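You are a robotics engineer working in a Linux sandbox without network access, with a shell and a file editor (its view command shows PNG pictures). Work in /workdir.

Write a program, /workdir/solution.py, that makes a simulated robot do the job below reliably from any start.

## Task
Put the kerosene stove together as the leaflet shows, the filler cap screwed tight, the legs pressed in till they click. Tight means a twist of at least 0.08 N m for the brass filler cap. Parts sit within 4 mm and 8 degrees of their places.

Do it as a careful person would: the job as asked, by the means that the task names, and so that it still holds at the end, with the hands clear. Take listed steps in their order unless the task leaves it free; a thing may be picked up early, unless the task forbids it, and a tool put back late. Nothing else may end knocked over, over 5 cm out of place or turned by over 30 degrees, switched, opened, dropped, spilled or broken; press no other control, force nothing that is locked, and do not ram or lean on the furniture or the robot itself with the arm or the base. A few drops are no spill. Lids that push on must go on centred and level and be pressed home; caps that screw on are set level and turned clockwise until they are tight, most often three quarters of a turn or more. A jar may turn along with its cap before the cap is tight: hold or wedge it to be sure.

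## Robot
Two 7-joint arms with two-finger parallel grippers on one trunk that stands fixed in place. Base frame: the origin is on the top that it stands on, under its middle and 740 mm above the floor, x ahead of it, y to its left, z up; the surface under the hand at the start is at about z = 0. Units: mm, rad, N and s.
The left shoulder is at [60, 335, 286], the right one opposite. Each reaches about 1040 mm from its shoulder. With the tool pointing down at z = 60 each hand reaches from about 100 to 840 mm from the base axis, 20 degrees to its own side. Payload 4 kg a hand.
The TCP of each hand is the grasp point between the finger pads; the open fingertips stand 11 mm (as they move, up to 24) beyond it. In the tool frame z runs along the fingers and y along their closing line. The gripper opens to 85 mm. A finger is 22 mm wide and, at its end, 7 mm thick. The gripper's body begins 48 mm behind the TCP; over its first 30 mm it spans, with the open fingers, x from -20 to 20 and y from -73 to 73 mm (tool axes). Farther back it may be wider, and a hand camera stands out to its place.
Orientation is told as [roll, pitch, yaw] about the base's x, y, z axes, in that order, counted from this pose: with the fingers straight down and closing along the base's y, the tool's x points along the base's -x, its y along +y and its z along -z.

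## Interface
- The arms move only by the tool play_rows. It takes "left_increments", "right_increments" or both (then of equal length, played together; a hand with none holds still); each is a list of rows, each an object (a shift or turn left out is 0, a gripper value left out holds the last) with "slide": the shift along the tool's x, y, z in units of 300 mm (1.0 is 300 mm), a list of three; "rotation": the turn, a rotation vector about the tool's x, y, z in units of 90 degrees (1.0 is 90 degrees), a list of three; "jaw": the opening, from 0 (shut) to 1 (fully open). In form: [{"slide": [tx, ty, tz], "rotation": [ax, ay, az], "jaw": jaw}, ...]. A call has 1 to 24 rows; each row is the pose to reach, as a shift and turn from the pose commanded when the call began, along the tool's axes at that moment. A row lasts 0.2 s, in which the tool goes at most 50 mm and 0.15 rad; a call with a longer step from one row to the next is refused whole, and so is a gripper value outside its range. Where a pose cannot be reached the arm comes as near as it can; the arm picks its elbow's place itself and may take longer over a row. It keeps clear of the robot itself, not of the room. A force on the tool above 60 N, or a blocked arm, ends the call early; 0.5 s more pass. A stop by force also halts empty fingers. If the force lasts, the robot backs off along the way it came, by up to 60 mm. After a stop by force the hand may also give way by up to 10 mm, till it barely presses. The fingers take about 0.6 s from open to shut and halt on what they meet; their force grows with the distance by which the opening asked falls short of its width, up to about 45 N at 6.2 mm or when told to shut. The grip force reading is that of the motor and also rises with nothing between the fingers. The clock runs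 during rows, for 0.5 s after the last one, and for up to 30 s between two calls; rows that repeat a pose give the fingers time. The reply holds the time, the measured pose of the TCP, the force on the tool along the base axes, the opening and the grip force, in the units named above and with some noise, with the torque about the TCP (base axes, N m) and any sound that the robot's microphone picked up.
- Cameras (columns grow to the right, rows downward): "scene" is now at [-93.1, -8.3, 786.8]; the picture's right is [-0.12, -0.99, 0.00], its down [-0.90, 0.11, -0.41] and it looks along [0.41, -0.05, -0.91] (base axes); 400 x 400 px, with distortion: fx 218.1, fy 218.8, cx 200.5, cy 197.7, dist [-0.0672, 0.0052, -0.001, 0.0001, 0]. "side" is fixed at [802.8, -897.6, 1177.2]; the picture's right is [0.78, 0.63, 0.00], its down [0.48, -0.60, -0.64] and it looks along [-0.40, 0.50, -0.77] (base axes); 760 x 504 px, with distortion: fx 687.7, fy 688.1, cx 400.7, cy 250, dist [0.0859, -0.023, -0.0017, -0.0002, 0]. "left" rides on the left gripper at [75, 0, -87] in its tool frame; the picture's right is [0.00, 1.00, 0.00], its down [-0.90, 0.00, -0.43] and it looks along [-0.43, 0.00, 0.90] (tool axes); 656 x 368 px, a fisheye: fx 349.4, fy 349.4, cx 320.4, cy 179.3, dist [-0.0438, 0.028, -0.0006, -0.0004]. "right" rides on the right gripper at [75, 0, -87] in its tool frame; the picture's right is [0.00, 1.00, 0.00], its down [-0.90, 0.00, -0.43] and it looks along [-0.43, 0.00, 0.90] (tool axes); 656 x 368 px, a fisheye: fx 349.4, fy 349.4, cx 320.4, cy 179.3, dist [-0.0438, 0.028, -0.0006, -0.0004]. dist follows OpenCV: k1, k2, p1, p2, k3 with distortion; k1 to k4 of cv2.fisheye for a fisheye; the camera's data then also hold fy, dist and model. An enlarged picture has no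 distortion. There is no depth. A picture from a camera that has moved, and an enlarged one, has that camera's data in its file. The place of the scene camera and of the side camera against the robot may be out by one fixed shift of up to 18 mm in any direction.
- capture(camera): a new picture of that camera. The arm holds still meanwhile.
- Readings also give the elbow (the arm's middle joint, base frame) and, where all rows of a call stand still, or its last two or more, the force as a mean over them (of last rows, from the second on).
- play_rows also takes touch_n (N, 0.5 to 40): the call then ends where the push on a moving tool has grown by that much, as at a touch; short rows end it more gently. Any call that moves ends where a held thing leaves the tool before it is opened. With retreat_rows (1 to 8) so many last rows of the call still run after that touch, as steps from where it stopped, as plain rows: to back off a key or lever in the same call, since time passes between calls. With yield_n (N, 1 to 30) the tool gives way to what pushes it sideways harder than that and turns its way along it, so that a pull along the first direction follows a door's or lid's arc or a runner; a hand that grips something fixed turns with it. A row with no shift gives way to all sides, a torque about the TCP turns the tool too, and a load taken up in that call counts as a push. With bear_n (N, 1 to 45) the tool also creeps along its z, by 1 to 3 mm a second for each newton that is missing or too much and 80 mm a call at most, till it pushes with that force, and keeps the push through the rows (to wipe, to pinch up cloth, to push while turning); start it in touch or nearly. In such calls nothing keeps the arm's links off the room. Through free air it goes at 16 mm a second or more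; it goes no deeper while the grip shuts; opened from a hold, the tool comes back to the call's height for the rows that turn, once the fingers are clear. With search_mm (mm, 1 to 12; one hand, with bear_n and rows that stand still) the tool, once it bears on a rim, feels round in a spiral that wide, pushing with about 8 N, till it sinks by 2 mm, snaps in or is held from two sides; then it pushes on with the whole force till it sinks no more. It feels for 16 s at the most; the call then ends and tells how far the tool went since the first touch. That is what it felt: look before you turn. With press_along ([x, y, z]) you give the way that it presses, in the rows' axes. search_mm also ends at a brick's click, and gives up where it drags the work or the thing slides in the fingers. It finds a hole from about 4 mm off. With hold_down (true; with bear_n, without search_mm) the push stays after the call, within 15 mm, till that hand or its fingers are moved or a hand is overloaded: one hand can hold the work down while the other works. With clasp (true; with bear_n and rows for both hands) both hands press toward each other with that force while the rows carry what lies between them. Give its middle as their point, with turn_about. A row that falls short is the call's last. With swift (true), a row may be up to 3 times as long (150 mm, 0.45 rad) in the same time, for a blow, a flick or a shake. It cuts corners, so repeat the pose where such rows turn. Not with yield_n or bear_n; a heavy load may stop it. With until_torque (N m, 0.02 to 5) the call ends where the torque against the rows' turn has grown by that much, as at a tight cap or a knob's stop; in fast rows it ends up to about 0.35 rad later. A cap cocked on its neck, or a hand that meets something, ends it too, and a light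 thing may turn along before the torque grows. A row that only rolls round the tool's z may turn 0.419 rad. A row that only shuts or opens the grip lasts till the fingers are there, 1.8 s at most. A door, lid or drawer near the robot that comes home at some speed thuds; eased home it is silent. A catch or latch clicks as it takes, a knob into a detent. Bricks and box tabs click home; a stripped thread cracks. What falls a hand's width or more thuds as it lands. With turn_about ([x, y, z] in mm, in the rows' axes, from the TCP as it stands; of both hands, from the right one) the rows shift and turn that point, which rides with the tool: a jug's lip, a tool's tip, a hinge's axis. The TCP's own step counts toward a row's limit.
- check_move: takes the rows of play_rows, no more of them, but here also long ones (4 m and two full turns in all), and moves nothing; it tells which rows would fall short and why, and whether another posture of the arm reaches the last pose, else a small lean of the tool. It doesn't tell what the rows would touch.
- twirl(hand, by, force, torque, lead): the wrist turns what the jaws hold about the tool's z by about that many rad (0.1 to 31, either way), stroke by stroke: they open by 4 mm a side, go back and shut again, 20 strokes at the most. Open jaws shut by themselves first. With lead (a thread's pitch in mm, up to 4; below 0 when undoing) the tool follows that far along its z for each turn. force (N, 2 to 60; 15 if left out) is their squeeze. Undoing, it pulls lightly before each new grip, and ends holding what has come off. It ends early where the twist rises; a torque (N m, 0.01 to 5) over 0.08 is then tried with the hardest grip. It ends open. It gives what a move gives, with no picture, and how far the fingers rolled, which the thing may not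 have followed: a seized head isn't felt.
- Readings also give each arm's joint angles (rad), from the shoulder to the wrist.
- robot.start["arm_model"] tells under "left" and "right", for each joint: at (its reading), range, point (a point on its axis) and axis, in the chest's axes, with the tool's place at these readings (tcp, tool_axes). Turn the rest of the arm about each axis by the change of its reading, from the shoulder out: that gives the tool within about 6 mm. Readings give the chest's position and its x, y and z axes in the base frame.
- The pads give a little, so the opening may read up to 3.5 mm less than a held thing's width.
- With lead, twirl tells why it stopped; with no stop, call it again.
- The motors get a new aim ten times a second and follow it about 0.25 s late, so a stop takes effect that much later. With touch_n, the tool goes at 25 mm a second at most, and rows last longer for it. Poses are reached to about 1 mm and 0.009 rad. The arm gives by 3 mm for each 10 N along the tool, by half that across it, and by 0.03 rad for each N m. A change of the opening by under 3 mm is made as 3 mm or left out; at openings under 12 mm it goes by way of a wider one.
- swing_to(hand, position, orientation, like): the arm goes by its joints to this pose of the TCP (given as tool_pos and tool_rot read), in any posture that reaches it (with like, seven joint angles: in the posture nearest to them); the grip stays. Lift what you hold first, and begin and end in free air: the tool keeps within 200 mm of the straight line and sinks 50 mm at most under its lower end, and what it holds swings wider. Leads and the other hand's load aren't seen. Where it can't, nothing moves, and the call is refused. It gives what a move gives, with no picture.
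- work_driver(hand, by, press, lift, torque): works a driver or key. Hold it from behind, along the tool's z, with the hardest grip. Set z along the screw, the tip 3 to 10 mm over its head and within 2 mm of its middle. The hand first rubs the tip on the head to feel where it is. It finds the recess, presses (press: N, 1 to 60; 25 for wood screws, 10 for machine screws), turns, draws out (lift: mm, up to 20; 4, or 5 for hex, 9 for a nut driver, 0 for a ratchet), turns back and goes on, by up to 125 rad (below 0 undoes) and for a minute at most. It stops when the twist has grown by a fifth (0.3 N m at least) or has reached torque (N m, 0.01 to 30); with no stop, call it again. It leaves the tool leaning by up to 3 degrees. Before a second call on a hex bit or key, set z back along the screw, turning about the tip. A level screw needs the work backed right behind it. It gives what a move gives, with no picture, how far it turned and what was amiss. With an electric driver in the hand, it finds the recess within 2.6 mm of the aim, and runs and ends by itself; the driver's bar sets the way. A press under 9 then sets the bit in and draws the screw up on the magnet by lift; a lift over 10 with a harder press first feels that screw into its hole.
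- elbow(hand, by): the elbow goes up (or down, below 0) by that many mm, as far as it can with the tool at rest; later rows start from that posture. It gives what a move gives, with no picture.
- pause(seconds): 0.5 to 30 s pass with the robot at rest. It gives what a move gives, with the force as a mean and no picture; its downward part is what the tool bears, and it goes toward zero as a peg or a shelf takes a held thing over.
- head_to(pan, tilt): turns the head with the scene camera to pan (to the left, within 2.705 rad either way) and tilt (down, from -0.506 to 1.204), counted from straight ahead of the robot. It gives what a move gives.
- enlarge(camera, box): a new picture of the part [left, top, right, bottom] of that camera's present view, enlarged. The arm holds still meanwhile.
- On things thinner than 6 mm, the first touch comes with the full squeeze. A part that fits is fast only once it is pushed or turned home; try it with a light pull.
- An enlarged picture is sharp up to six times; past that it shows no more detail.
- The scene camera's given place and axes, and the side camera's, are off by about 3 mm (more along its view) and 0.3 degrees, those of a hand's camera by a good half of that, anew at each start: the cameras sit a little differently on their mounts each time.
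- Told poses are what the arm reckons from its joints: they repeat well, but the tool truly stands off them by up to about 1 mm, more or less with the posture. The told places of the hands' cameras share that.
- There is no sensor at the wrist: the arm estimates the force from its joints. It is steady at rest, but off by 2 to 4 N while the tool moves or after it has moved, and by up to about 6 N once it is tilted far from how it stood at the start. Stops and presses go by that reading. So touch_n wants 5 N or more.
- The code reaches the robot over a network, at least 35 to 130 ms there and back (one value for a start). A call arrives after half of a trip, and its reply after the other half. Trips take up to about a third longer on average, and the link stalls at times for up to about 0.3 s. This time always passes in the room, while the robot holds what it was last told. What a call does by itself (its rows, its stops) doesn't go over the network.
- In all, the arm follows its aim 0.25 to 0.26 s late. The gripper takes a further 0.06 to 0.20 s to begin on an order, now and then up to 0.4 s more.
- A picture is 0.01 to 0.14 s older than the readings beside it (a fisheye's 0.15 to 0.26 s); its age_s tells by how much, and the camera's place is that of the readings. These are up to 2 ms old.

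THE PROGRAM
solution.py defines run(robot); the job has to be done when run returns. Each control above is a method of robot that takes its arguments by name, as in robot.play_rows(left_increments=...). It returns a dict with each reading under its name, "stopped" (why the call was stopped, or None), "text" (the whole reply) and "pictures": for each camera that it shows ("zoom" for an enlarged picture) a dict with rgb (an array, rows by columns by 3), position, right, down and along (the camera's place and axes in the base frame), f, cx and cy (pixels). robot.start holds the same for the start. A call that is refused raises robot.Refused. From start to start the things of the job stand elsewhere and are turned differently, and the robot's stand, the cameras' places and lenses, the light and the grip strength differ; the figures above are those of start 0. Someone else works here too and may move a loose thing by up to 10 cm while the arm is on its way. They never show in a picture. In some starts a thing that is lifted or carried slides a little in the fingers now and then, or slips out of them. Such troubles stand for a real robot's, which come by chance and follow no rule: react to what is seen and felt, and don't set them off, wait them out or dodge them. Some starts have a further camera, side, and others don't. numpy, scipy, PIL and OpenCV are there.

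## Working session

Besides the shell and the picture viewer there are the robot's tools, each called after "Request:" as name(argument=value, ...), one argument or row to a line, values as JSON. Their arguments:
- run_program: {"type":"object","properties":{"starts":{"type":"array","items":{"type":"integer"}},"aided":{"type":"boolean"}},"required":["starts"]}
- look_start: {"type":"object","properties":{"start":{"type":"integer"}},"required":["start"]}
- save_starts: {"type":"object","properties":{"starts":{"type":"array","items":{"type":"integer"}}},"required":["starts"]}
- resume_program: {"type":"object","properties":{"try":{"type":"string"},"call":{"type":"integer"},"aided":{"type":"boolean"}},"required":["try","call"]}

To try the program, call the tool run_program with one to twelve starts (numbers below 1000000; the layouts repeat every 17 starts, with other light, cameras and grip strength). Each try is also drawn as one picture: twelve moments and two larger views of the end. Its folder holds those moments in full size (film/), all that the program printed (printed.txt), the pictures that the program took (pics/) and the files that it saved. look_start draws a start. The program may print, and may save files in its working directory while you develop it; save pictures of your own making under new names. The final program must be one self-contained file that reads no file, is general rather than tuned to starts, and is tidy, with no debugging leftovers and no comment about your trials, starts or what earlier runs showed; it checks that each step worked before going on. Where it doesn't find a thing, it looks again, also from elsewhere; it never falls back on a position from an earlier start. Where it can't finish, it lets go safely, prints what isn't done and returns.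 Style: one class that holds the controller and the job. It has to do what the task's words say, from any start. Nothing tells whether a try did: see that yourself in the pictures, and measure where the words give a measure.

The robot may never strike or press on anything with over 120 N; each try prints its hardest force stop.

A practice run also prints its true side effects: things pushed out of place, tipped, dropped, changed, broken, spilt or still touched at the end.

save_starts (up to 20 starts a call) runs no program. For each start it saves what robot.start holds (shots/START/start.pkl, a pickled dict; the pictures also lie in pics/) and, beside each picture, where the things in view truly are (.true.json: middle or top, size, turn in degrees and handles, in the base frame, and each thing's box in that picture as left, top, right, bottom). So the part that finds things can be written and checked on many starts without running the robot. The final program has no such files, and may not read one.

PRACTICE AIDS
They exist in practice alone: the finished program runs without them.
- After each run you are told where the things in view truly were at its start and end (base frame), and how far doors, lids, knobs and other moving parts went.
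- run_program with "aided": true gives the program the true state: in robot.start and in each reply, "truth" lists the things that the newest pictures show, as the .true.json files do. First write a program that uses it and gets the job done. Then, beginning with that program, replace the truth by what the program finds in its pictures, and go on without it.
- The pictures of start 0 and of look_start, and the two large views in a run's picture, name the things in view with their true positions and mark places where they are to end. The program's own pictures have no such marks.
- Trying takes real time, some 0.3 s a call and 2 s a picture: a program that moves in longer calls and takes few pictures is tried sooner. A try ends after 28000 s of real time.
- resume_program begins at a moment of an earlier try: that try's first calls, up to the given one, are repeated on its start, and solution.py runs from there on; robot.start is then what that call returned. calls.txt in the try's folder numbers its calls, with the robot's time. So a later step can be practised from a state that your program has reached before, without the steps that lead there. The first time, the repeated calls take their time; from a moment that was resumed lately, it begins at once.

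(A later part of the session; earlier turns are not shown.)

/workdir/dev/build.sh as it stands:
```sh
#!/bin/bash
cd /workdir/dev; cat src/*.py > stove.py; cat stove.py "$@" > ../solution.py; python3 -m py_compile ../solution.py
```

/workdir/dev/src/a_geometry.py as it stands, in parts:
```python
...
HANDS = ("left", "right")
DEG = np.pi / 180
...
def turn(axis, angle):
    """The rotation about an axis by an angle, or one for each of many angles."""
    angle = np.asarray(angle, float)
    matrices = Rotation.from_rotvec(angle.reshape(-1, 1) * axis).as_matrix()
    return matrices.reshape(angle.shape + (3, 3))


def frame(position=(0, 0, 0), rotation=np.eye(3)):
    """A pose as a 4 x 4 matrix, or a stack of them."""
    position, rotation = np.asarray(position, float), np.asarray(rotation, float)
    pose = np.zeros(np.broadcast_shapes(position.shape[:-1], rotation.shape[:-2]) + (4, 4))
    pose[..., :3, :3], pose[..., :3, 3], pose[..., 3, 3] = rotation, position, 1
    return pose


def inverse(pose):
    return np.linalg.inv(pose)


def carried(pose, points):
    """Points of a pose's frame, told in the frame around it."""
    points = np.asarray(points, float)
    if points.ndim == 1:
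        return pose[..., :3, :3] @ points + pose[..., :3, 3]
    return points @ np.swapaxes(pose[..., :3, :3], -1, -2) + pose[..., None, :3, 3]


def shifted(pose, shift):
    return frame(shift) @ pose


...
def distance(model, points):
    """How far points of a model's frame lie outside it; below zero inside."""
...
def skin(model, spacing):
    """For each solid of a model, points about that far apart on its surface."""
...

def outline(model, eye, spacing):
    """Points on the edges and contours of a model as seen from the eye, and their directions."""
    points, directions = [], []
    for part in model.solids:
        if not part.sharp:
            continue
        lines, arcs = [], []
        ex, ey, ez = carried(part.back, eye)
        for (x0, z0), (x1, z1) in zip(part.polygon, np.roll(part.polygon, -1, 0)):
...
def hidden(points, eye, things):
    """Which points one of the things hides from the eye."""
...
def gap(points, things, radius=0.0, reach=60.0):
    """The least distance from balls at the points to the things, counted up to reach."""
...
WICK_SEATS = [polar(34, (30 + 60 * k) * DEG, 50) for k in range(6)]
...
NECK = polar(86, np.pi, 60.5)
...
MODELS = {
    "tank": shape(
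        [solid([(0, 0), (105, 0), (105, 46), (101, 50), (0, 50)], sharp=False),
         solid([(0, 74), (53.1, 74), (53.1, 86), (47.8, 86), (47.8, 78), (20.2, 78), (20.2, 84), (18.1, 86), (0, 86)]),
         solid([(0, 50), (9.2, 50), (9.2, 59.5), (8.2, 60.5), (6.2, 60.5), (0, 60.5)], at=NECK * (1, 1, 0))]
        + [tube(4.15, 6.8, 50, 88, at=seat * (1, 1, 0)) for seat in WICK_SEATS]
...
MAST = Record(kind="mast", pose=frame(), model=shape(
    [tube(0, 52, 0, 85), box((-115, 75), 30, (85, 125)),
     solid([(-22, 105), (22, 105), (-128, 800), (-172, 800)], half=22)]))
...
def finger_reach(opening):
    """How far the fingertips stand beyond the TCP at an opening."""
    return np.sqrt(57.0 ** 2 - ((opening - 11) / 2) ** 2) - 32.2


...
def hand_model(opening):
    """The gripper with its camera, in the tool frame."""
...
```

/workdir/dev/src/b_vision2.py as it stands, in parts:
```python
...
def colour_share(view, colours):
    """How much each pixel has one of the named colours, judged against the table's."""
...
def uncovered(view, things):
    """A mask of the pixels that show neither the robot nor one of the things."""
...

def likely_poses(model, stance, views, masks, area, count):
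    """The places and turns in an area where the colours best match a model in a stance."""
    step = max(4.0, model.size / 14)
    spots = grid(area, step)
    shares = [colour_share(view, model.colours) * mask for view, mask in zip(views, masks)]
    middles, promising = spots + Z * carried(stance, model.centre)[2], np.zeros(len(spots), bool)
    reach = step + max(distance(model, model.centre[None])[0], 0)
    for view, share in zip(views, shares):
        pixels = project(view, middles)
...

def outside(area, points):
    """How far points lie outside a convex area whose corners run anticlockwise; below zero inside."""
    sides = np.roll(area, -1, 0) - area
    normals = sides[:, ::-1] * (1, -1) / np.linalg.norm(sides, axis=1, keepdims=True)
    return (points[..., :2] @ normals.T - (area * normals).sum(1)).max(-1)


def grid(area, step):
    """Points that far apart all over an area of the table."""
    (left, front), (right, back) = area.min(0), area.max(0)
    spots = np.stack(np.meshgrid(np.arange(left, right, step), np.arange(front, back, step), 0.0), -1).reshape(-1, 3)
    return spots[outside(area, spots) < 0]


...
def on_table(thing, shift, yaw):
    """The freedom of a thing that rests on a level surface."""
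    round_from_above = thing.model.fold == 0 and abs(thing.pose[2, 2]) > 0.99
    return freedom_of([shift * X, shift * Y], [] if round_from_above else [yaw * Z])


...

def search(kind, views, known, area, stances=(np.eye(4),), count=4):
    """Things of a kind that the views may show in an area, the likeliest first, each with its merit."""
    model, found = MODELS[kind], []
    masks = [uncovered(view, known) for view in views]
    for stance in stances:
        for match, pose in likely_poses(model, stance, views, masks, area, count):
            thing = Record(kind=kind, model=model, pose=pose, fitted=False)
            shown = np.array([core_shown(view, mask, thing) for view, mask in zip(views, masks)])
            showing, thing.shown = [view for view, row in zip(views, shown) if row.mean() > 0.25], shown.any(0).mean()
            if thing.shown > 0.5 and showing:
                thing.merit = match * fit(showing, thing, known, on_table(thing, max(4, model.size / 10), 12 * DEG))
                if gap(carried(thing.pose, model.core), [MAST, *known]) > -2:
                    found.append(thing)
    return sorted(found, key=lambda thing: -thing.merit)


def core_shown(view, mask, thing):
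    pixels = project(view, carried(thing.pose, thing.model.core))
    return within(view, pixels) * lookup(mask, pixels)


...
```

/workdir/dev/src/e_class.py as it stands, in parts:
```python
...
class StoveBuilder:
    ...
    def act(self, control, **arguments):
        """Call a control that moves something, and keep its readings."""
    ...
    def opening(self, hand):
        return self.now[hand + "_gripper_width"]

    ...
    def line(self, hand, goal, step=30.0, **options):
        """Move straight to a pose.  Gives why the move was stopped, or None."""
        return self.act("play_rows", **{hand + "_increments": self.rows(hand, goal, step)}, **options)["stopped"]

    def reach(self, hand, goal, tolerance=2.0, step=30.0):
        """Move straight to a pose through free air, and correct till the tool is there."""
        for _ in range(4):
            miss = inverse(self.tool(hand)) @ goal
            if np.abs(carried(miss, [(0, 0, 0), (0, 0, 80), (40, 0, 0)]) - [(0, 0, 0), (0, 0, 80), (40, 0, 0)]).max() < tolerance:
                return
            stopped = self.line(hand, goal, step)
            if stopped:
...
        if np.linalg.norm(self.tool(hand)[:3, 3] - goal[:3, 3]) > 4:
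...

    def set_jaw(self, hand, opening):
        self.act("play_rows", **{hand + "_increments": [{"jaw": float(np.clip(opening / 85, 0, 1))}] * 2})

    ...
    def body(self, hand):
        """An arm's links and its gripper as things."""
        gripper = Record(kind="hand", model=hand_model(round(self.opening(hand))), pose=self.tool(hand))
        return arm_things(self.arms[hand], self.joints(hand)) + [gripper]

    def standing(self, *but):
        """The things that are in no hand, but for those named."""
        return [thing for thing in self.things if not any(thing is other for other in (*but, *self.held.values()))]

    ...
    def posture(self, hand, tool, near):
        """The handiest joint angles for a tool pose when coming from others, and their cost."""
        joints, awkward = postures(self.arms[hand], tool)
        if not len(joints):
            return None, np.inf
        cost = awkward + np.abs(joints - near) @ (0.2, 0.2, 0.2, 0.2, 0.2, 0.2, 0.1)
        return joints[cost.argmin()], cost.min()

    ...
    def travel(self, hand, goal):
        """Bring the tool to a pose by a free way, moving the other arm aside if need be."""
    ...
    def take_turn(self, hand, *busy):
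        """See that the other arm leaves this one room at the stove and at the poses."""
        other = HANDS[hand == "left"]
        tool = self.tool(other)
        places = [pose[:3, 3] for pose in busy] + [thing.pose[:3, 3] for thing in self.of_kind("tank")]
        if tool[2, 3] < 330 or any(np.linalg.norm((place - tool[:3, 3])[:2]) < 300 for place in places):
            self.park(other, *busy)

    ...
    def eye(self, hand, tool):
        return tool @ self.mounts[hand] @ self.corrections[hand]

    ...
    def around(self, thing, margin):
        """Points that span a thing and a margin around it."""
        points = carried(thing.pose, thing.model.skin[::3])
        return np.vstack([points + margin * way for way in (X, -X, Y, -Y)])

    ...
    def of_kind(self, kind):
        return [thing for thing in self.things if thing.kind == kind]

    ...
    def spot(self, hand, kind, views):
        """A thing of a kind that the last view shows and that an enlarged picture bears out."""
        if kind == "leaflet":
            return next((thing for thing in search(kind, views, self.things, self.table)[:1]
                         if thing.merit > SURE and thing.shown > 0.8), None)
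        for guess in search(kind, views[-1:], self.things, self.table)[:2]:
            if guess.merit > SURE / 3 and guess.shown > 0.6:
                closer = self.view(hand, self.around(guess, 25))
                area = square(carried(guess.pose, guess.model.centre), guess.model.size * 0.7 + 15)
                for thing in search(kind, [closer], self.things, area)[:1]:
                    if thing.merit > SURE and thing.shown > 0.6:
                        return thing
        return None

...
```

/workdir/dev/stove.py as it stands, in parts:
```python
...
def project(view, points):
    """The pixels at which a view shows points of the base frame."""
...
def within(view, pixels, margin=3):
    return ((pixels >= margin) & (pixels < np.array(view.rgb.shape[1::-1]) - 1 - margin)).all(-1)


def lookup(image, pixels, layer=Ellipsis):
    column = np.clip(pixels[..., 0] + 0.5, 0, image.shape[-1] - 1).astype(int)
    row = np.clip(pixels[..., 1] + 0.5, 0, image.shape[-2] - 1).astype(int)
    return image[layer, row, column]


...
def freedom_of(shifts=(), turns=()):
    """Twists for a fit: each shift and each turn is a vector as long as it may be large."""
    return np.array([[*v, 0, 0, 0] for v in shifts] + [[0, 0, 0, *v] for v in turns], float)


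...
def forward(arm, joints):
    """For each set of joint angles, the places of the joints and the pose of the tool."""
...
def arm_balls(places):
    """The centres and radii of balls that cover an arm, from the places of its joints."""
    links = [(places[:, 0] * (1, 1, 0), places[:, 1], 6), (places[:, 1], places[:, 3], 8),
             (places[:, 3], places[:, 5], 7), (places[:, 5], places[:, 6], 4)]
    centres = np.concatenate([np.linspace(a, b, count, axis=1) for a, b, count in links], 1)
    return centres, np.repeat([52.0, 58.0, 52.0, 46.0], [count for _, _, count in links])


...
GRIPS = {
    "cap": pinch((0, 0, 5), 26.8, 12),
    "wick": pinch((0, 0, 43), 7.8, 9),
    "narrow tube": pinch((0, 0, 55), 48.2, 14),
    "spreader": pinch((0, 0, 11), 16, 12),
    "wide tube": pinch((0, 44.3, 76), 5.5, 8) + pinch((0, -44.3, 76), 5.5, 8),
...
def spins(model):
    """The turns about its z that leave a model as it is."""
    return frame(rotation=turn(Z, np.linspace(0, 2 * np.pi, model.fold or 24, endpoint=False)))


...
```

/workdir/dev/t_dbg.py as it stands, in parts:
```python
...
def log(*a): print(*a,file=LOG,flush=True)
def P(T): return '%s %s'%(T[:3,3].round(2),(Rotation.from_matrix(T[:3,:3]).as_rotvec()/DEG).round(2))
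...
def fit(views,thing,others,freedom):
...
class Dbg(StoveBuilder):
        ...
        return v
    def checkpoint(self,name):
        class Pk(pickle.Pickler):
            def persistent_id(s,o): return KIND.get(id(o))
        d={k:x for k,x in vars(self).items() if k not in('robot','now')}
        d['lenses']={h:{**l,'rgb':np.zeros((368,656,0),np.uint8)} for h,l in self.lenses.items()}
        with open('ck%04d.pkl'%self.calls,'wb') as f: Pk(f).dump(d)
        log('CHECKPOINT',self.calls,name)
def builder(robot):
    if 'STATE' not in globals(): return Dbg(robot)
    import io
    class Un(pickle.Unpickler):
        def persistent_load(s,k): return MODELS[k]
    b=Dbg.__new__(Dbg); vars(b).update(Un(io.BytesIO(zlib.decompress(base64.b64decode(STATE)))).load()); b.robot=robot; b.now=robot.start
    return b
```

```bash
cd /workdir/runs/012_start0; grep CMD log.txt
```

```text
CMD [330.13 -99.83 219.89] [ -0.   -11.46  40.11] got [329.8, -99.7, 219.9] [  0.17 -11.29  39.76]
CMD [330.26 -99.66 219.78] [ -0.   -11.46  40.11] got [329.8, -99.7, 219.9] [  0.17 -11.29  39.76]
CMD [330.39 -99.49 219.67] [ -0.   -11.46  40.11] got [330.8, -100.1, 220.0] [  0.17 -11.29  39.76]
CMD [330.52 -99.32 219.56] [ -0.   -11.46  40.11] got [330.7, -100.0, 220.0] [  0.17 -11.29  39.76]
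CMD [330.65 -99.15 219.45] [ -0.   -11.46  40.11] got [330.8, -98.9, 219.9] [  0.17 -11.29  39.76]
CMD [330.78 -98.98 219.34] [ -0.   -11.46  40.11] got [330.8, -99.0, 219.9] [  0.17 -11.29  39.76]
CMD [330.91 -98.81 219.23] [ -0.   -11.46  40.11] got [330.8, -99.0, 219.9] [  0.17 -11.29  39.76]
CMD [331.04 -98.64 219.12] [ -0.   -11.46  40.11] got [330.8, -99.0, 219.9] [  0.17 -11.29  39.76]
CMD [331.17 -98.47 219.01] [ -0.   -11.46  40.11] got [330.8, -99.0, 219.9] [  0.17 -11.29  39.76]
CMD [331.3 -98.3 218.9] [ -0.   -11.46  40.11] got [331.5, -99.0, 219.3] [  0.17 -11.29  39.76]
CMD [331.43 -98.13 218.79] [ -0.   -11.46  40.11] got [331.6, -99.0, 219.4] [  0.17 -11.29  39.76]
CMD [331.56 -97.96 218.68] [ -0.   -11.46  40.11] got [331.6, -98.0, 219.6] [  0.17 -11.29  39.76]
CMD [331.69 -97.79 218.57] [ -0.   -11.46  40.11] got [331.6, -98.0, 219.6] [  0.17 -11.29  39.76]
CMD [331.82 -97.62 218.46] [ -0.   -11.46  40.11] got [331.6, -98.0, 219.6] [  0.17 -11.29  39.76]
CMD [331.95 -97.45 218.35] [ -0.   -11.46  40.11] got [332.8, -98.1, 219.6] [  0.17 -11.29  39.76]
CMD [332.08 -97.28 218.24] [ -0.   -11.46  40.11] got [332.7, -98.0, 219.6] [  0.17 -11.29  39.76]
CMD [332.21 -97.11 218.13] [ -0.   -11.46  40.11] got [332.7, -98.0, 219.6] [  0.17 -11.29  39.76]
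CMD [332.34 -96.94 218.02] [ -0.   -11.46  40.11] got [333.1, -97.6, 218.8] [  0.17 -11.29  39.76]
CMD [332.47 -96.77 217.91] [ -0.   -11.46  40.11] got [333.1, -97.6, 218.8] [  0.17 -11.29  39.76]
CMD [332.6 -96.6 217.8] [ -0.   -11.46  40.11] got [333.1, -97.6, 218.8] [  0.17 -11.29  39.76]
CMD [332.73 -96.43 217.69] [ -0.   -11.46  40.11] got [333.1, -97.6, 218.8] [  0.17 -11.29  39.76]
CMD [332.86 -96.26 217.58] [ -0.   -11.46  40.11] got [334.2, -96.8, 218.7] [  0.17 -11.29  39.76]
CMD [332.86 -96.26 217.58] [  0.07 -11.37  40.19] got [334.1, -96.8, 218.6] [  0.17 -11.29  40.28]
CMD [332.86 -96.26 217.58] [  0.14 -11.28  40.27] got [334.1, -96.8, 218.6] [  0.17 -11.29  40.28]
CMD [332.86 -96.26 217.58] [  0.21 -11.19  40.35] got [334.1, -96.8, 218.6] [  0.17 -11.29  40.28]
CMD [332.86 -96.26 217.58] [  0.28 -11.1   40.43] got [334.1, -96.8, 218.6] [  0.17 -11.29  40.28]
CMD [332.86 -96.26 217.58] [  0.35 -11.01  40.51] got [333.3, -96.4, 218.7] [  0.52 -11.    40.68]
CMD [332.86 -96.26 217.58] [  0.42 -10.92  40.59] got [333.4, -96.5, 218.7] [  0.4  -11.12  40.62]
CMD [332.86 -96.26 217.58] [  0.49 -10.83  40.67] got [333.4, -96.4, 218.7] [  0.4  -11.12  40.62]
CMD [332.86 -96.26 217.58] [  0.56 -10.74  40.75] got [333.4, -96.4, 218.7] [  0.4  -11.12  40.62]
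CMD [332.86 -96.26 217.58] [  0.63 -10.65  40.83] got [333.6, -96.5, 218.7] [  0.8  -10.71  40.51]
CMD [332.86 -96.26 217.58] [  0.7  -10.56  40.91] got [333.6, -96.5, 218.7] [  0.8  -10.71  41.08]
CMD [332.86 -96.26 217.58] [  0.77 -10.47  40.99] got [333.6, -96.5, 218.6] [  0.8  -10.71  41.02]
CMD [332.86 -96.26 217.58] [  0.84 -10.38  41.07] got [333.6, -96.5, 218.6] [  0.8  -10.71  41.02]
CMD [332.86 -96.26 217.58] [  0.91 -10.29  41.15] got [333.7, -96.5, 218.7] [  1.2  -10.43  41.02]
CMD [332.86 -96.26 217.58] [  0.98 -10.2   41.23] got [333.7, -96.5, 218.6] [  1.2  -10.43  41.02]
CMD [332.86 -96.26 217.58] [  1.05 -10.11  41.31] got [333.8, -96.6, 218.5] [  1.03 -10.14  41.42]
CMD [332.86 -96.26 217.58] [  1.12 -10.02  41.39] got [333.8, -96.6, 218.6] [  0.92 -10.2   41.42]
CMD [332.86 -96.26 217.58] [ 1.19 -9.93 41.47] got [333.8, -96.6, 218.6] [  0.92 -10.2   41.42]
CMD [332.86 -96.26 217.58] [ 1.26 -9.84 41.55] got [333.8, -96.7, 218.6] [ 1.26 -9.8  41.31]
CMD [332.86 -96.26 217.58] [ 1.33 -9.75 41.63] got [333.9, -96.6, 218.9] [ 1.32 -9.8  41.83]
CMD [332.86 -96.26 217.58] [ 1.4  -9.66 41.71] got [333.8, -96.6, 218.9] [ 1.32 -9.8  41.83]
CMD [332.86 -96.26 217.58] [ 1.47 -9.57 41.79] got [333.9, -96.6, 218.9] [ 1.32 -9.8  41.83]
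CMD [332.86 -96.26 217.58] [ 1.54 -9.48 41.87] got [333.8, -96.7, 218.8] [ 1.66 -9.51 41.71]
CMD [334. -98. 214.] [ 1.54 -9.48 41.87] got [334.7, -98.9, 215.5] [ 1.66 -9.51 41.71]
CMD [330. -95. 217.] [ 1.54 -9.48 41.87] got [330.2, -95.7, 218.3] [ 1.66 -9.51 41.71]
CMD [331. -93. 217.] [ 1.54 -9.48 41.87] got [331.8, -93.7, 218.0] [ 1.66 -9.51 41.71]
CMD [334. -90. 213.] [ 1.54 -9.48 41.87] got [334.9, -90.7, 214.3] [ 1.66 -9.51 41.71]
CMD [337. -94. 215.] [ 1.54 -9.48 41.87] got [337.6, -94.3, 216.1] [ 1.78 -9.51 41.71]
CMD [334. -91. 215.] [ 1.54 -9.48 41.87] got [335.0, -91.7, 215.7] [ 1.72 -9.51 41.71]
CMD [332. -92. 211.] [ 1.54 -9.48 41.87] got [333.3, -92.7, 212.6] [ 1.72 -9.51 41.71]
CMD [329. -91. 212.] [ 1.54 -9.48 41.87] got [330.0, -91.4, 213.6] [ 1.72 -9.51 41.71]
CMD [330. -92. 216.] [ 1.54 -9.48 41.87] got [330.3, -92.2, 217.3] [ 1.78 -9.51 41.71]
CMD [334. -91. 217.] [ 1.54 -9.48 41.87] got [335.2, -91.7, 218.3] [ 1.78 -9.51 41.71]
CMD [336. -92. 214.] [ 1.54 -9.48 41.87] got [336.8, -93.1, 215.0] [ 1.72 -9.51 41.71]
CMD [338. -92. 212.] [ 1.54 -9.48 41.87] got [338.9, -92.4, 213.3] [ 1.72 -9.51 41.71]
CMD [338. -89. 215.] [ 1.54 -9.48 41.87] got [339.2, -90.1, 216.3] [ 1.72 -9.51 41.71]
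CMD [337. -88. 214.] [ 1.54 -9.48 41.87] got [337.9, -88.4, 215.0] [ 1.72 -9.51 41.71]
CMD [338. -89. 213.] [ 1.54 -9.48 41.87] got [338.9, -89.8, 213.8] [ 1.72 -9.51 41.71]
CMD [341. -91. 214.] [ 1.54 -9.48 41.87] got [341.9, -91.7, 215.2] [ 1.72 -9.51 41.71]
CMD [341. -91. 211.] [ 1.54 -9.48 41.87] got [342.0, -92.0, 212.5] [ 1.72 -9.51 41.71]
CMD [341. -91. 208.] [ 1.54 -9.48 41.87] got [342.2, -92.3, 208.6] [ 1.72 -9.51 41.71]
CMD [341. -91. 205.] [ 1.54 -9.48 41.87] got [342.0, -92.1, 206.2] [ 1.72 -9.51 41.71]
CMD [341. -91. 202.] [ 1.54 -9.48 41.87] got [341.6, -91.4, 203.2] [ 1.72 -9.51 41.71]
CMD [341. -91. 199.] [ 1.54 -9.48 41.87] got [341.9, -91.5, 200.0] [ 1.72 -9.51 41.71]
CMD [341. -91. 196.] [ 1.54 -9.48 41.87] got [341.9, -91.7, 196.5] [ 1.72 -9.51 41.71]
CMD [341. -91. 193.] [ 1.54 -9.48 41.87] got [342.0, -91.7, 193.8] [ 1.72 -9.51 41.71]
CMD [341. -91. 190.] [ 1.54 -9.48 41.87] got [341.9, -91.6, 190.9] [ 1.72 -9.51 41.71]
```

```bash
cd /workdir/dev; python3 - <<'E'
p='src/e_class.py'; s=open(p).read()
a=s.index('    def reach('); b=s.index('    def set_jaw(')
s=s[:a]+'''    def reach(self, hand, goal, tolerance=2.0, point=(0, 0, 0)):
        """Move straight to a pose through free air, and correct till a point of the tool frame is there."""
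        for _ in range(4):
            tool = self.tool(hand)
            miss = carried(goal, point) - carried(tool, point)
            askew = Rotation.from_matrix(goal[:3, :3] @ tool[:3, :3].T).magnitude() > 0.013
            if not askew and np.linalg.norm(miss * (1, 1, 0.4)) < tolerance:
                return
            stopped = self.line(hand, goal if askew else shifted(tool, miss * (1 if np.abs(miss).max() > 1.2 else 0.7)))
            if stopped:
                raise RuntimeError(f"the {hand} hand was stopped: {stopped}")
        if np.linalg.norm(self.tool(hand)[:3, 3] - goal[:3, 3]) > 4:
            raise RuntimeError(f"the {hand} hand fell short")

    def sink(self, hand, depth, step, touch):
        """Go straight down until the push has grown by touch.  Gives how far short of the depth that was."""
        goal = shifted(self.tool(hand), -depth * Z)
        self.line(hand, goal, step, touch_n=touch)
        return self.tool(hand)[2, 3] - goal[2, 3]

'''+s[b:]
s=s.replace('''                for thing in search(kind, [closer], self.things, area)[:1]:
''','''                for thing in search(kind, [closer], self.things, area, guesses=[guess])[:1]:
''')
open(p,'w').write(s)

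p='src/b_vision2.py'; s=open(p).read()
a=s.index('def search('); b=s.index('def core_shown')
s=s[:a]+'''def search(kind, views, known, area, stances=(np.eye(4),), guesses=()):
    """Things of a kind that the views may show in an area, the likeliest first, each with its merit."""
    model, found = MODELS[kind], []
    masks = [uncovered(view, known) for view in views]
    shares = [colour_share(view, model.colours) * mask for view, mask in zip(views, masks)]
    poses = [guess.pose for guess in guesses]
    for stance in stances:
        poses += likely_poses(model, stance, views, masks, shares, area)
    for pose in poses:
        thing = Record(kind=kind, model=model, pose=pose, fitted=False)
        shown = np.array([core_shown(view, mask, thing) for view, mask in zip(views, masks)])
        showing, thing.shown = [view for view, row in zip(views, shown) if row.mean() > 0.25], shown.any(0).mean()
        if thing.shown > 0.5 and showing:
            freedom = np.vstack([on_table(thing, max(4, model.size / 10), 12 * DEG), freedom_of([3 * Z])])
            support = fit(showing, thing, known, freedom)
            thing.merit = support * colour_match(model, thing.pose[None], views, masks, shares, 60)[0]
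            thing.pose = shifted(thing.pose, Z * (pose[2, 3] - thing.pose[2, 3]))
            if gap(carried(thing.pose, model.core), [MAST, *known]) > -2:
                found.append(thing)
    return sorted(found, key=lambda thing: -thing.merit)


'''+s[b:]
a=s.index('def likely_poses('); b=s.index('def outside(')
s=s[:a]+'''def colour_match(model, poses, views, masks, shares, samples):
    """For each pose, how well the views show a model's colours on it and others around it."""
    score = np.zeros(len(poses))
    for points, weight in ((model.core, 1.0), (model.halo, -0.7)):
        placed, hits, seen = carried(poses, points[:samples]), 0.0, 0.2 * samples
        for view, share, mask in zip(views, shares, masks):
            pixels = project(view, placed)
            shown = within(view, pixels)
            hits, seen = hits + (lookup(share, pixels) * shown).sum(1), seen + (lookup(mask, pixels) * shown).sum(1)
        score += weight * hits / seen
    return score


def likely_poses(model, stance, views, masks, shares, area):
    """The few places and turns in an area where the colours best match a model in a stance."""
    step = max(4.0, model.size / 14)
    spots = grid(area, step)
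    middles, promising = spots + Z * carried(stance, model.centre)[2], np.zeros(len(spots), bool)
    reach = step + max(distance(model, model.centre[None])[0], 0)
    for view, share in zip(views, shares):
        pixels = project(view, middles)
        away = cv2.distanceTransform((share < 0.6).astype(np.uint8), cv2.DIST_L2, 3)
        promising |= within(view, pixels) & (lookup(away, pixels) * np.linalg.norm(middles - view.pose[:3, 3], axis=1) / view.f < reach)
    fold = model.fold if abs(stance[2, 2]) > 0.99 else 1
    yaws = np.arange(0, 2 * np.pi / fold, 15 * DEG) if fold else np.zeros(1)
    centred = shifted(stance, -carried(stance, model.centre) * (1, 1, 0))
    poses = (frame(spots[promising, None], turn(Z, yaws)) @ centred).reshape(-1, 4, 4)
    poses = poses[(outside(area, carried(poses, model.core[:10])) < 10).all(1)]
    for samples, keep in ((10, 2000), (60, None)):
        score = colour_match(model, poses, views, masks, shares, samples)
        order = np.argsort(-score)[:keep]
        poses, score = poses[order], score[order]
    found = []
    while len(found) < 5 and len(score) and score[0] > 0.2:
        found.append(poses[0])
        centres = carried(poses, model.centre)
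        alike = (poses[:, :3, :3] * poses[0, :3, :3]).sum((1, 2)) > 1 + 2 * np.cos(25 * DEG)
        apart = (np.linalg.norm(centres - centres[0], axis=1) > min(model.size / 2, 3 * step)) | ~alike
        poses, score = poses[apart], score[apart]
    return found


'''+s[b:]
open(p,'w').write(s)
E
cat > src/f_parts.py <<'E'

    # ------------------------------------------------------------ choosing a grip

    def holds(self, hand, part, pose, grip, near):
        """The ways to hold a part at a pose by a grip that are in reach and touch nothing, the handiest first."""
        others, choices = self.standing(part), []
        fingers = hand_model(round(grip.width + grip.spare)).skin
        fixed = [MAST, *(self.body(side)[0] for side in HANDS)]
        for spin in spins(part.model):
            tool = pose @ spin @ grip.tool
            joints, cost = self.posture(hand, tool, near)
            if joints is None or self.posture(hand, shifted(tool, 110 * Z), joints)[0] is None:
                continue
            points, (balls, radii) = carried(tool, fingers), arm_balls(forward(self.arms[hand], joints)[0])
            free = min(gap(points, others, reach=12), gap(points, fixed) - 8, points[:, 2].min() + 8,
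                       gap(balls[:, 6:], [MAST, *others], radii[6:]) - 10)
            if free > 1 and points[:, 2].min() > 0.5:
                foot = carried(pose, sole(part.model)) + 12 * Z
                cost += (12 - free) / 4 + 4 * hidden(foot, self.eye(hand, tool)[:3, 3], others).mean()
                choices.append(Record(cost=cost, tool=tool, joints=joints, pose=pose @ spin))
        return sorted(choices, key=lambda choice: choice.cost)

    def plan(self, part, seat):
        """The hand, the grip and the holds with which to take a part and to put it on a seat."""
        best = None
        for grip in sorted(GRIPS[part.kind], key=lambda grip: grip.lean):
            if best and best.cost < 8 * grip.lean + 2:
                break
            for hand in HANDS:
                for take in self.holds(hand, part, part.pose, grip, self.joints(hand))[:1]:
                    for put in self.holds(hand, part, seat, grip, take.joints)[:1]:
                        cost = take.cost + put.cost + 8 * grip.lean
                        if best is None or cost < best.cost:
                            best = Record(cost=cost, hand=hand, grip=grip, take=take, put=put)
        return best

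    # ------------------------------------------------------------ taking and putting

    def sight(self, hand, thing, shift):
        """Look at a thing that stands within so many mm of where it is known, and note its place."""
        view, seen = self.view(hand, self.around(thing, shift + 4)), Record(model=thing.model, pose=thing.pose)
        if fit([view], seen, self.standing(thing), on_table(thing, shift, shift * DEG)) < 0.3:
            raise RuntimeError(f"the {thing.kind} is not where it was")
        thing.pose = seen.pose

    def straddle(self, hand, part, grip):
        """Bring the open fingers round a part."""
        top = carried(part.pose, part.model.skin)[:, 2].max()
        clear = top - carried(part.pose @ grip.tool, (0, 0, finger_reach(grip.width)))[2]
        self.set_jaw(hand, grip.width + grip.spare)
        self.travel(hand, shifted(part.pose @ grip.tool, Z * (clear + max(40, 110 - top))))
        self.sight(hand, part, 10)
        self.reach(hand, shifted(part.pose @ grip.tool, Z * (clear + 8)), 1.5)
        self.sight(hand, part, 2.5)
        self.reach(hand, shifted(part.pose @ grip.tool, Z * (clear + 8)), 0.6)
        if self.sink(hand, self.tool(hand)[2, 3] - (part.pose @ grip.tool)[2, 3], 4.0, 9) > 2:
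            raise RuntimeError(f"the fingers ran into something at the {part.kind}")

    def pick(self, hand, part, grip):
        self.straddle(hand, part, grip)
        self.set_jaw(hand, 0)
        part.in_hand, self.held[hand] = inverse(self.tool(hand)) @ part.pose, part
        part.in_hand[1, 3] = inverse(grip.tool)[1, 3]
        self.line(hand, shifted(self.tool(hand), 45 * Z), 10.0)
        if abs(self.opening(hand) - grip.width + 1.0) > 3.0:
            raise RuntimeError(f"the {part.kind} is not in the hand")

    def outlook(self, hand, entry):
        """A pose of the held part near the one at which it enters its seat, from which the seat can be seen."""
        part, choices = self.held[hand], []
        mouth, tool = carried(entry, sole(part.model)), entry @ inverse(part.in_hand)
        back = -tool[:3, 0] * (1, 1, 0) / np.linalg.norm(tool[:2, 0])
        gripper = hand_model(round(self.opening(hand)))
        for aside in (0, 10, 20, 35):
            for height in (10, 20, 35):
                shift = aside * back + height * Z
                load = [Record(model=part.model, pose=shifted(entry, shift)), Record(model=gripper, pose=shifted(tool, shift))]
                if aside == 0 or min(gap(carried(thing.pose, thing.model.skin), self.standing()) for thing in load) > 4:
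                    covered = hidden(mouth, self.eye(hand, load[1].pose)[:3, 3], load).mean()
                    choices.append((covered + np.linalg.norm(shift) / 150, len(choices), load[0].pose))
        return min(choices)[2]

    def aim(self, hand, base, entry, shift):
        """Look at the held part and at the base that takes it.  Gives the pose at which it enters, as now seen."""
        part = self.held[hand]
        points = np.vstack([carried(pose, sole(part.model)) for pose in (part.pose, entry)])
        view = self.view(hand, np.vstack([points + 30 * way for way in (X, -X, Y, -Y)]))
        axes = self.tool(hand)[:3, :3].T
        seen = Record(model=part.model, pose=part.pose)
        if fit([view], seen, self.standing(), freedom_of([1.5 * axes[0], 0.7 * axes[1]], [0.01 * axes[0], 0.01 * axes[1]])) > 0.25:
            part.in_hand, part.pose = inverse(self.tool(hand)) @ seen.pose, seen.pose
        seen = Record(model=base.model, pose=base.pose)
        if fit([view], seen, [*self.standing(base), part], freedom_of([shift * X, shift * Y])) < 0.25:
            raise RuntimeError(f"the {base.kind} is not where it was")
        return seen.pose @ inverse(base.pose) @ entry

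    def hover(self, hand, pose, tolerance=2.0):
        """Move the held part straight to a pose."""
        part = self.held[hand]
        self.reach(hand, pose @ inverse(part.in_hand), tolerance, part.in_hand[:3, 3])

    def offer(self, hand, base, entry):
        """Bring the held part to 3 mm above the pose at which it enters its seat."""
        part = self.held[hand]
        self.travel(hand, self.outlook(hand, entry) @ inverse(part.in_hand))
        entry = self.aim(hand, base, entry, 4)
        self.hover(hand, shifted(entry, Z * (part.pose[2, 3] - entry[2, 3])))
        self.hover(hand, shifted(entry, 3 * Z), 0.5)

    def release(self, hand, grip):
        self.set_jaw(hand, grip.width + grip.spare)
        part, self.held[hand] = self.held[hand], None
        self.clear_of(hand, part, grip)

    def clear_of(self, hand, part, grip):
        top = carried(part.pose, part.model.skin)[:, 2].max()
        tips = carried(self.tool(hand), (0, 0, finger_reach(grip.width)))[2]
        self.line(hand, shifted(self.tool(hand), Z * (top + 15 - tips)), 10.0)
E
python3 - <<'E'
p='/workdir/dev/src/a_geometry.py'; s=open(p).read()
s=s.replace('''def outline(model, eye, spacing):''','''def sole(model):
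    """Points on the underside of a model."""
    points = model.skin[model.skin[:, 2] < 1.6]
    return points[::len(points) // 40 + 1]


def outline(model, eye, spacing):''')
open(p,'w').write(s)
p='/workdir/dev/t_dbg.py'; s=open(p).read()
s=s.replace("    def checkpoint(self,name):","""    def truth(self,name):
        r=self.robot.capture(camera='scene'); self.calls+=1
        log('TRUTH',[(t['centre'],t['yaw'],t['tilt']) for t in r.get('truth',[]) if name in t['name']])
    def checkpoint(self,name):""")
open(p,'w').write(s)
E
cat > t_b.py <<'E'
def run(robot):
    b=builder(robot)
    def carry(part,base,seat,depth):
        plan=b.plan(part,seat); h=plan.hand; log('PLAN',part.kind,h,plan.cost,plan.grip.lean)
        part.pose=plan.take.pose; b.take_turn(h,plan.take.tool,plan.put.tool)
        b.pick(h,part,plan.grip); b.offer(h,base,shifted(plan.put.pose,depth*Z)); return plan,h
    try:
        part=b.of_kind('cap')[0]
        plan,h=carry(part,b.tank,b.tank.pose@frame(NECK-(0,0,4.5)),4.5)
        log('short',b.sink(h,12,1.0,7),P(part.pose)); b.release(h,plan.grip); b.truth('cap')
        b.checkpoint('cap on')
        grip=GRIPS['cap'][0]; hold=b.holds(h,part,part.pose,grip,b.joints(h))[0]; part.pose=hold.pose
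        b.straddle(h,part,grip); b.checkpoint('cap straddled')
        for i in range(3):
            b.act('twirl',hand=h,by=3.0,force=20,torque=0.14,lead=1.5); b.view(h,b.around(part,30)); b.truth('cap')
        b.clear_of(h,part,grip); b.checkpoint('cap tight')
        for k in range(2):
            part=[w for w in b.of_kind('wick') if not w.fitted][0]
            plan,h=carry(part,b.tank,b.tank.pose@frame(WICK_SEATS[k]+(0,0,12)),26)
            b.checkpoint('wick offered')
            log('short',b.sink(h,8,1.0,7),P(part.pose))
            log('short',b.sink(h,30,2.0,7),P(part.pose)); b.view(h,b.around(part,30)); b.release(h,plan.grip); part.fitted=True; b.view(h,b.around(part,30)); b.truth('wick')
    except Exception: log(traceback.format_exc())
E
./build.sh t_dbg.py t_state.py t_b.py
```

```text
(no output)
```

Request:
resume_program(
  try="runs/010_start0",
  call=51,
  aided=true,
)

```text
start 0: the program ran to its end; ended at 112 s after 14 calls; force stops 0; side effects: none; picture: runs/013_start0/film.png
truly, at the start (base frame, mm): stiff wick middle [148.0, 173.0, 33.0], turned -91.0 degrees; stiff wick middle [188.0, 172.0, 33.0], turned -91.0 degrees; stiff wick middle [188.0, 132.0, 33.0], turned -91.0 degrees; stiff wick middle [187.0, 92.0, 33.0], turned -91.0 degrees; narrow flame tube middle [399.0, 149.0, 40.0], turned -95.0 degrees; brass flame spreader middle [428.0, 350.0, 13.0], turned 141.0 degrees; wide flame tube middle [505.0, 225.0, 44.0], turned 105.0 degrees; stove top ring middle [374.0, -316.0, 8.0], turned -90.0 degrees; iron pot rest middle [271.0, -462.0, 15.0], turned -62.0 degrees; iron pot rest middle [159.0, -487.0, 15.0], turned 105.0 degrees; iron pot rest middle [250.0, -524.0, 15.0], turned -170.0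 degrees; brass filler cap middle [275.0, 365.0, 9.0], turned -80.0 degrees; stove leg middle [148.0, -157.0, 74.0], turned -117.0 degrees; stove leg middle [128.0, -197.0, 74.0], turned -117.0 degrees; stove leg middle [107.0, -238.0, 74.0], turned -117.0 degrees; leaflet middle [618.0, -320.0, 133.0], turned -87.0 degrees
truly, at the end (base frame, mm): stiff wick middle [148.0, 173.0, 33.0], turned -91.0 degrees; stiff wick middle [188.0, 172.0, 33.0], turned -91.0 degrees; stiff wick middle [148.0, 133.0, 33.0], turned -91.0 degrees; stiff wick middle [188.0, 132.0, 33.0], turned -91.0 degrees; stiff wick middle [147.0, 93.0, 33.0], turned -91.0 degrees; stiff wick middle [187.0, 92.0, 33.0], turned -91.0 degrees; narrow flame tube middle [399.0, 149.0, 40.0], turned -95.0 degrees; brass flame spreader middle [428.0, 350.0, 13.0], turned 141.0 degrees; wide flame tube middle [505.0, 225.0, 44.0], turned 105.0 degrees; stove top ring middle [374.0, -316.0, 8.0], turned -90.0 degrees; iron pot rest middle [271.0, -462.0, 15.0], turned -62.0 degrees; iron pot rest middle [159.0, -487.0, 15.0], turned 105.0 degrees; iron pot rest middle [250.0, -524.0, 15.0], turned -170.0 degrees; brass filler cap middle [353.0, 272.0, 11.0], turned -104.0 degrees; stove leg middle [148.0, -157.0, 74.0], turned -117.0 degrees; stove leg middle [128.0, -197.0, 74.0], turned -117.0 degrees
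```

```bash
cd /workdir/runs/013_start0; cut -c1-420 log.txt | sed 's/; the commanded pose now.*got//'
```

```text
PLAN cap right 3.886925148282071 0.2617993877991494
  #52 91.9 swing l [242.2, 571.8, 392.8] [-0.005, -0.011, -0.387] F [-0.3, 0.1, 0.5] w 85.2  [-0.894, -0.026, 0.045, 1.611, -0.01, 1.56, -1.815] 
  #53 94.4 swing l [59.9, 595.6, 391.4] [-0.001, -0.004, 0.784] F [0.4, -0.5, 0.0] w 85.2  [-1.496, -0.119, 0.072, 1.698, 0.005, 1.562, -2.358] 
  #54 95.9 play_ r [259.5, 13.1, 269.9] [-0.236, -0.267, -0.3] F [0.0, 0.5, 1.3] w 39.1   
  #55 99.2 swing r [268.0, 366.4, 133.3] [0.0, -0.26, 0.258] F [-0.4, 2.1, 3.6] w 39.1  [1.372, 1.112, -0.019, 0.588, 0.258, 1.337, 1.974] 
  view 23 right zoom 2.8
  fit cap [23] s=0.56 at [272.27 364.     0.  ] moved [-0.11 -3.18  0.  ] [0. 0. 0.]
  #58 102.3 play_ r [267.6, 362.9, 49.7] [0.0, -0.258, 0.258] F [0.4, 1.1, 2.1] w 39.1   
  view 24 right zoom 1.9
  fit cap [24] s=0.48 at [271.74 363.69   0.  ] moved [-0.54 -0.31  0.  ] [0. 0. 0.]
  #61 105.1 play_ r [267.7, 363.0, 30.5] [-0.002, -0.258, 0.258] F [0.7, 0.6, 2.0] w 39.1 {'touch_n': 9}  
  #62 107.2 play_ r [267.7, 362.9, 30.4] [0.0, -0.258, 0.258] F [0.5, 0.2, 3.5] w 26.7   
  #63 108.8 play_ r [268.2, 362.2, 74.6] [0.0, -0.258, 0.258] F [-0.5, 0.4, 2.0] w 26.7   
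  #64 109.8 play_ r [267.5, 362.0, 102.9] [-0.002, -0.258, 0.258] F [0.6, 0.6, 0.2] w 26.7   
  #65 112.0 swing r [278.5, 306.5, 99.6] [-0.01, -0.19, -0.211] F [1.4, -1.3, 1.7] w 0.0  [1.328, 1.07, 0.009, 0.773, 0.19, 1.307, 1.555] stopped (right hand): the held thing left the tool; the commanded pose is now the measured one
Traceback (most recent call last):
  File "solution.py", line 1304, in run
    plan,h=carry(part,b.tank,b.tank.pose@frame(NECK-(0,0,4.5)),4.5)
           ~~~~~^^^^^^^^^^^^^^^^^^^^^^^^^^^^^^^^^^^^^^^^^^^^^^^^^^^
  File "solution.py", line 1301, in carry
    b.pick(h,part,plan.grip); b.offer(h,base,shifted(plan.put.pose,depth*Z)); return plan,h
                              ~~~~~~~^^^^^^^^^^^^^^^^^^^^^^^^^^^^^^^^^^^^^^^
  File "solution.py", line 1221, in offer
    self.travel(hand, self.outlook(hand, entry) @ inverse(part.in_hand))
    ~~~~~~~~~~~^^^^^^^^^^^^^^^^^^^^^^^^^^^^^^^^^^^^^^^^^^^^^^^^^^^^^^^^^
  File "solution.py", line 915, in travel
    self.follow(hand, route, goal)
    ~~~~~~~~~~~^^^^^^^^^^^^^^^^^^^
  File "solution.py", line 927, in follow
    raise RuntimeError(f"the {hand} hand was stopped: {self.now['stopped']}")
RuntimeError: the right hand was stopped: stopped (right hand): the held thing left the tool; the commanded pose is now the measured one
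```

View /workdir/runs/013_start0/film.png

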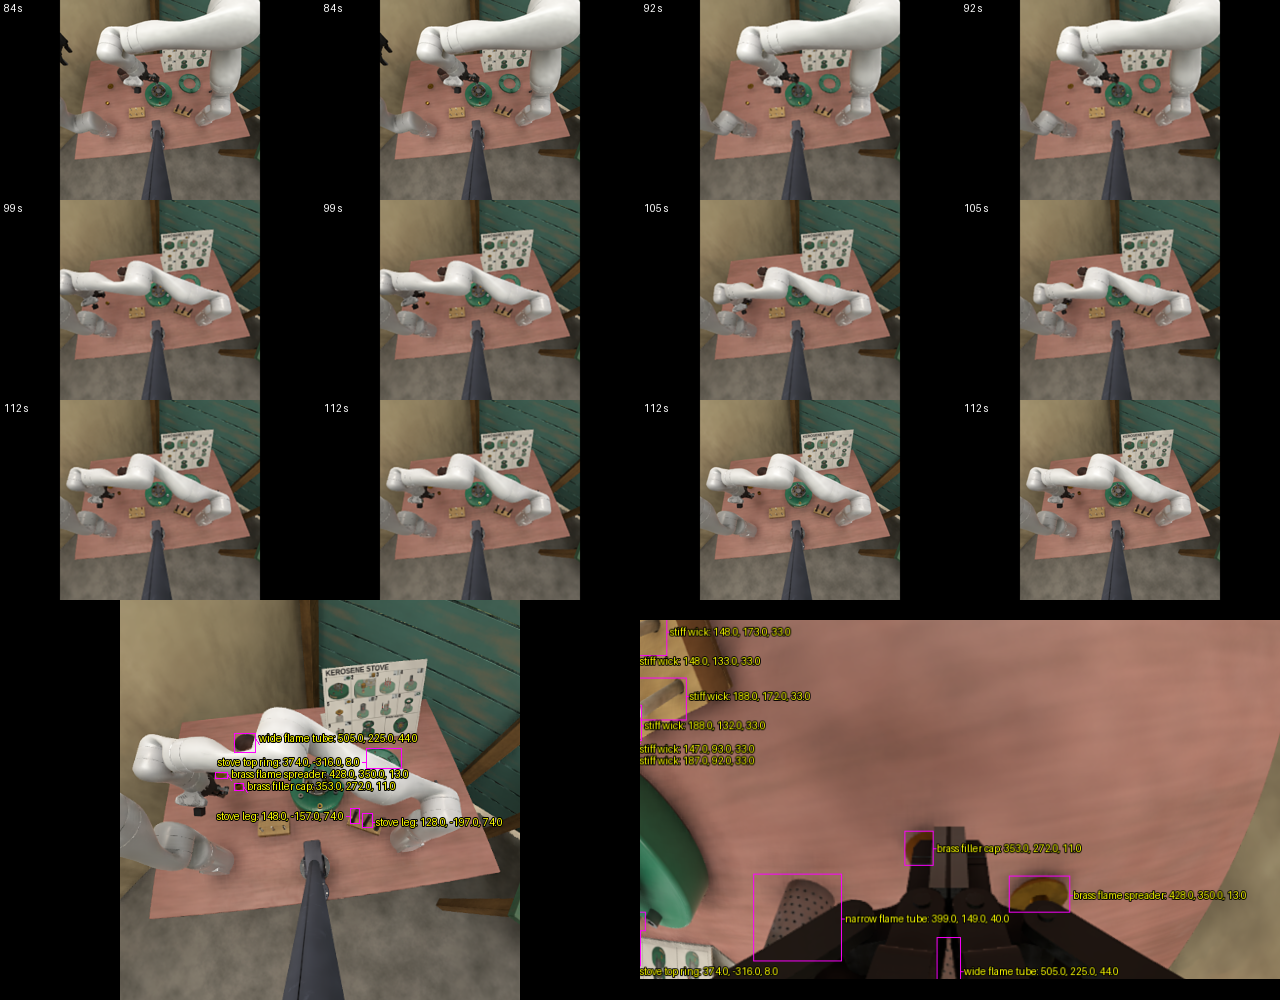

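Request:
resume_program(
  try="runs/010_start0",
  call=51,
  aided=true,
)

```text
start 0: the program ran to its end; ended at 267 s after 105 calls; force stops 0; side effects: none; picture: runs/014_start0/film.png
truly, at the start (base frame, mm): stiff wick middle [148.0, 173.0, 33.0], turned -91.0 degrees; stiff wick middle [188.0, 172.0, 33.0], turned -91.0 degrees; stiff wick middle [188.0, 132.0, 33.0], turned -91.0 degrees; stiff wick middle [187.0, 92.0, 33.0], turned -91.0 degrees; narrow flame tube middle [399.0, 149.0, 40.0], turned -95.0 degrees; brass flame spreader middle [428.0, 350.0, 13.0], turned 141.0 degrees; wide flame tube middle [505.0, 225.0, 44.0], turned 105.0 degrees; stove top ring middle [374.0, -316.0, 8.0], turned -90.0 degrees; iron pot rest middle [271.0, -462.0, 15.0], turned -62.0 degrees; iron pot rest middle [159.0, -487.0, 15.0], turned 105.0 degrees; iron pot rest middle [250.0, -524.0, 15.0], turned -170.0 degrees; brass filler cap middle [275.0, 365.0, 9.0], turned -80.0 degrees; stove leg middle [148.0, -157.0, 74.0], turned -117.0 degrees; stove leg middle [128.0, -197.0, 74.0], turned -117.0 degrees; stove leg middle [107.0, -238.0, 74.0], turned -117.0 degrees; leaflet middle [618.0, -320.0, 133.0], turned -87.0 degrees
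truly, at the end (base frame, mm): stiff wick middle [148.0, 173.0, 33.0], turned -91.0 degrees; stiff wick middle [188.0, 173.0, 33.0], turned -91.0 degrees; stiff wick middle [148.0, 133.0, 33.0], turned -91.0 degrees; stiff wick middle [188.0, 133.0, 33.0], turned -91.0 degrees; stiff wick middle [292.0, -9.0, 79.0], turned -94.0 degrees; stiff wick middle [320.0, -25.0, 79.0], turned -102.0 degrees; narrow flame tube middle [399.0, 149.0, 40.0], turned -95.0 degrees; brass flame spreader middle [428.0, 350.0, 13.0], turned 141.0 degrees; wide flame tube middle [505.0, 225.0, 44.0], turned 105.0 degrees; stove top ring middle [374.0, -316.0, 8.0], turned -90.0 degrees; iron pot rest middle [271.0, -462.0, 15.0], turned -62.0 degrees; iron pot rest middle [159.0, -487.0, 15.0], turned 105.0 degrees; iron pot rest middle [250.0, -524.0, 15.0], turned -170.0 degrees; brass filler cap middle [205.0, -43.0, 61.0], turned -62.0 degrees; stove leg middle [148.0, -157.0, 74.0], turned -117.0 degrees; stove leg middle [128.0, -197.0, 74.0], turned -117.0 degrees
```

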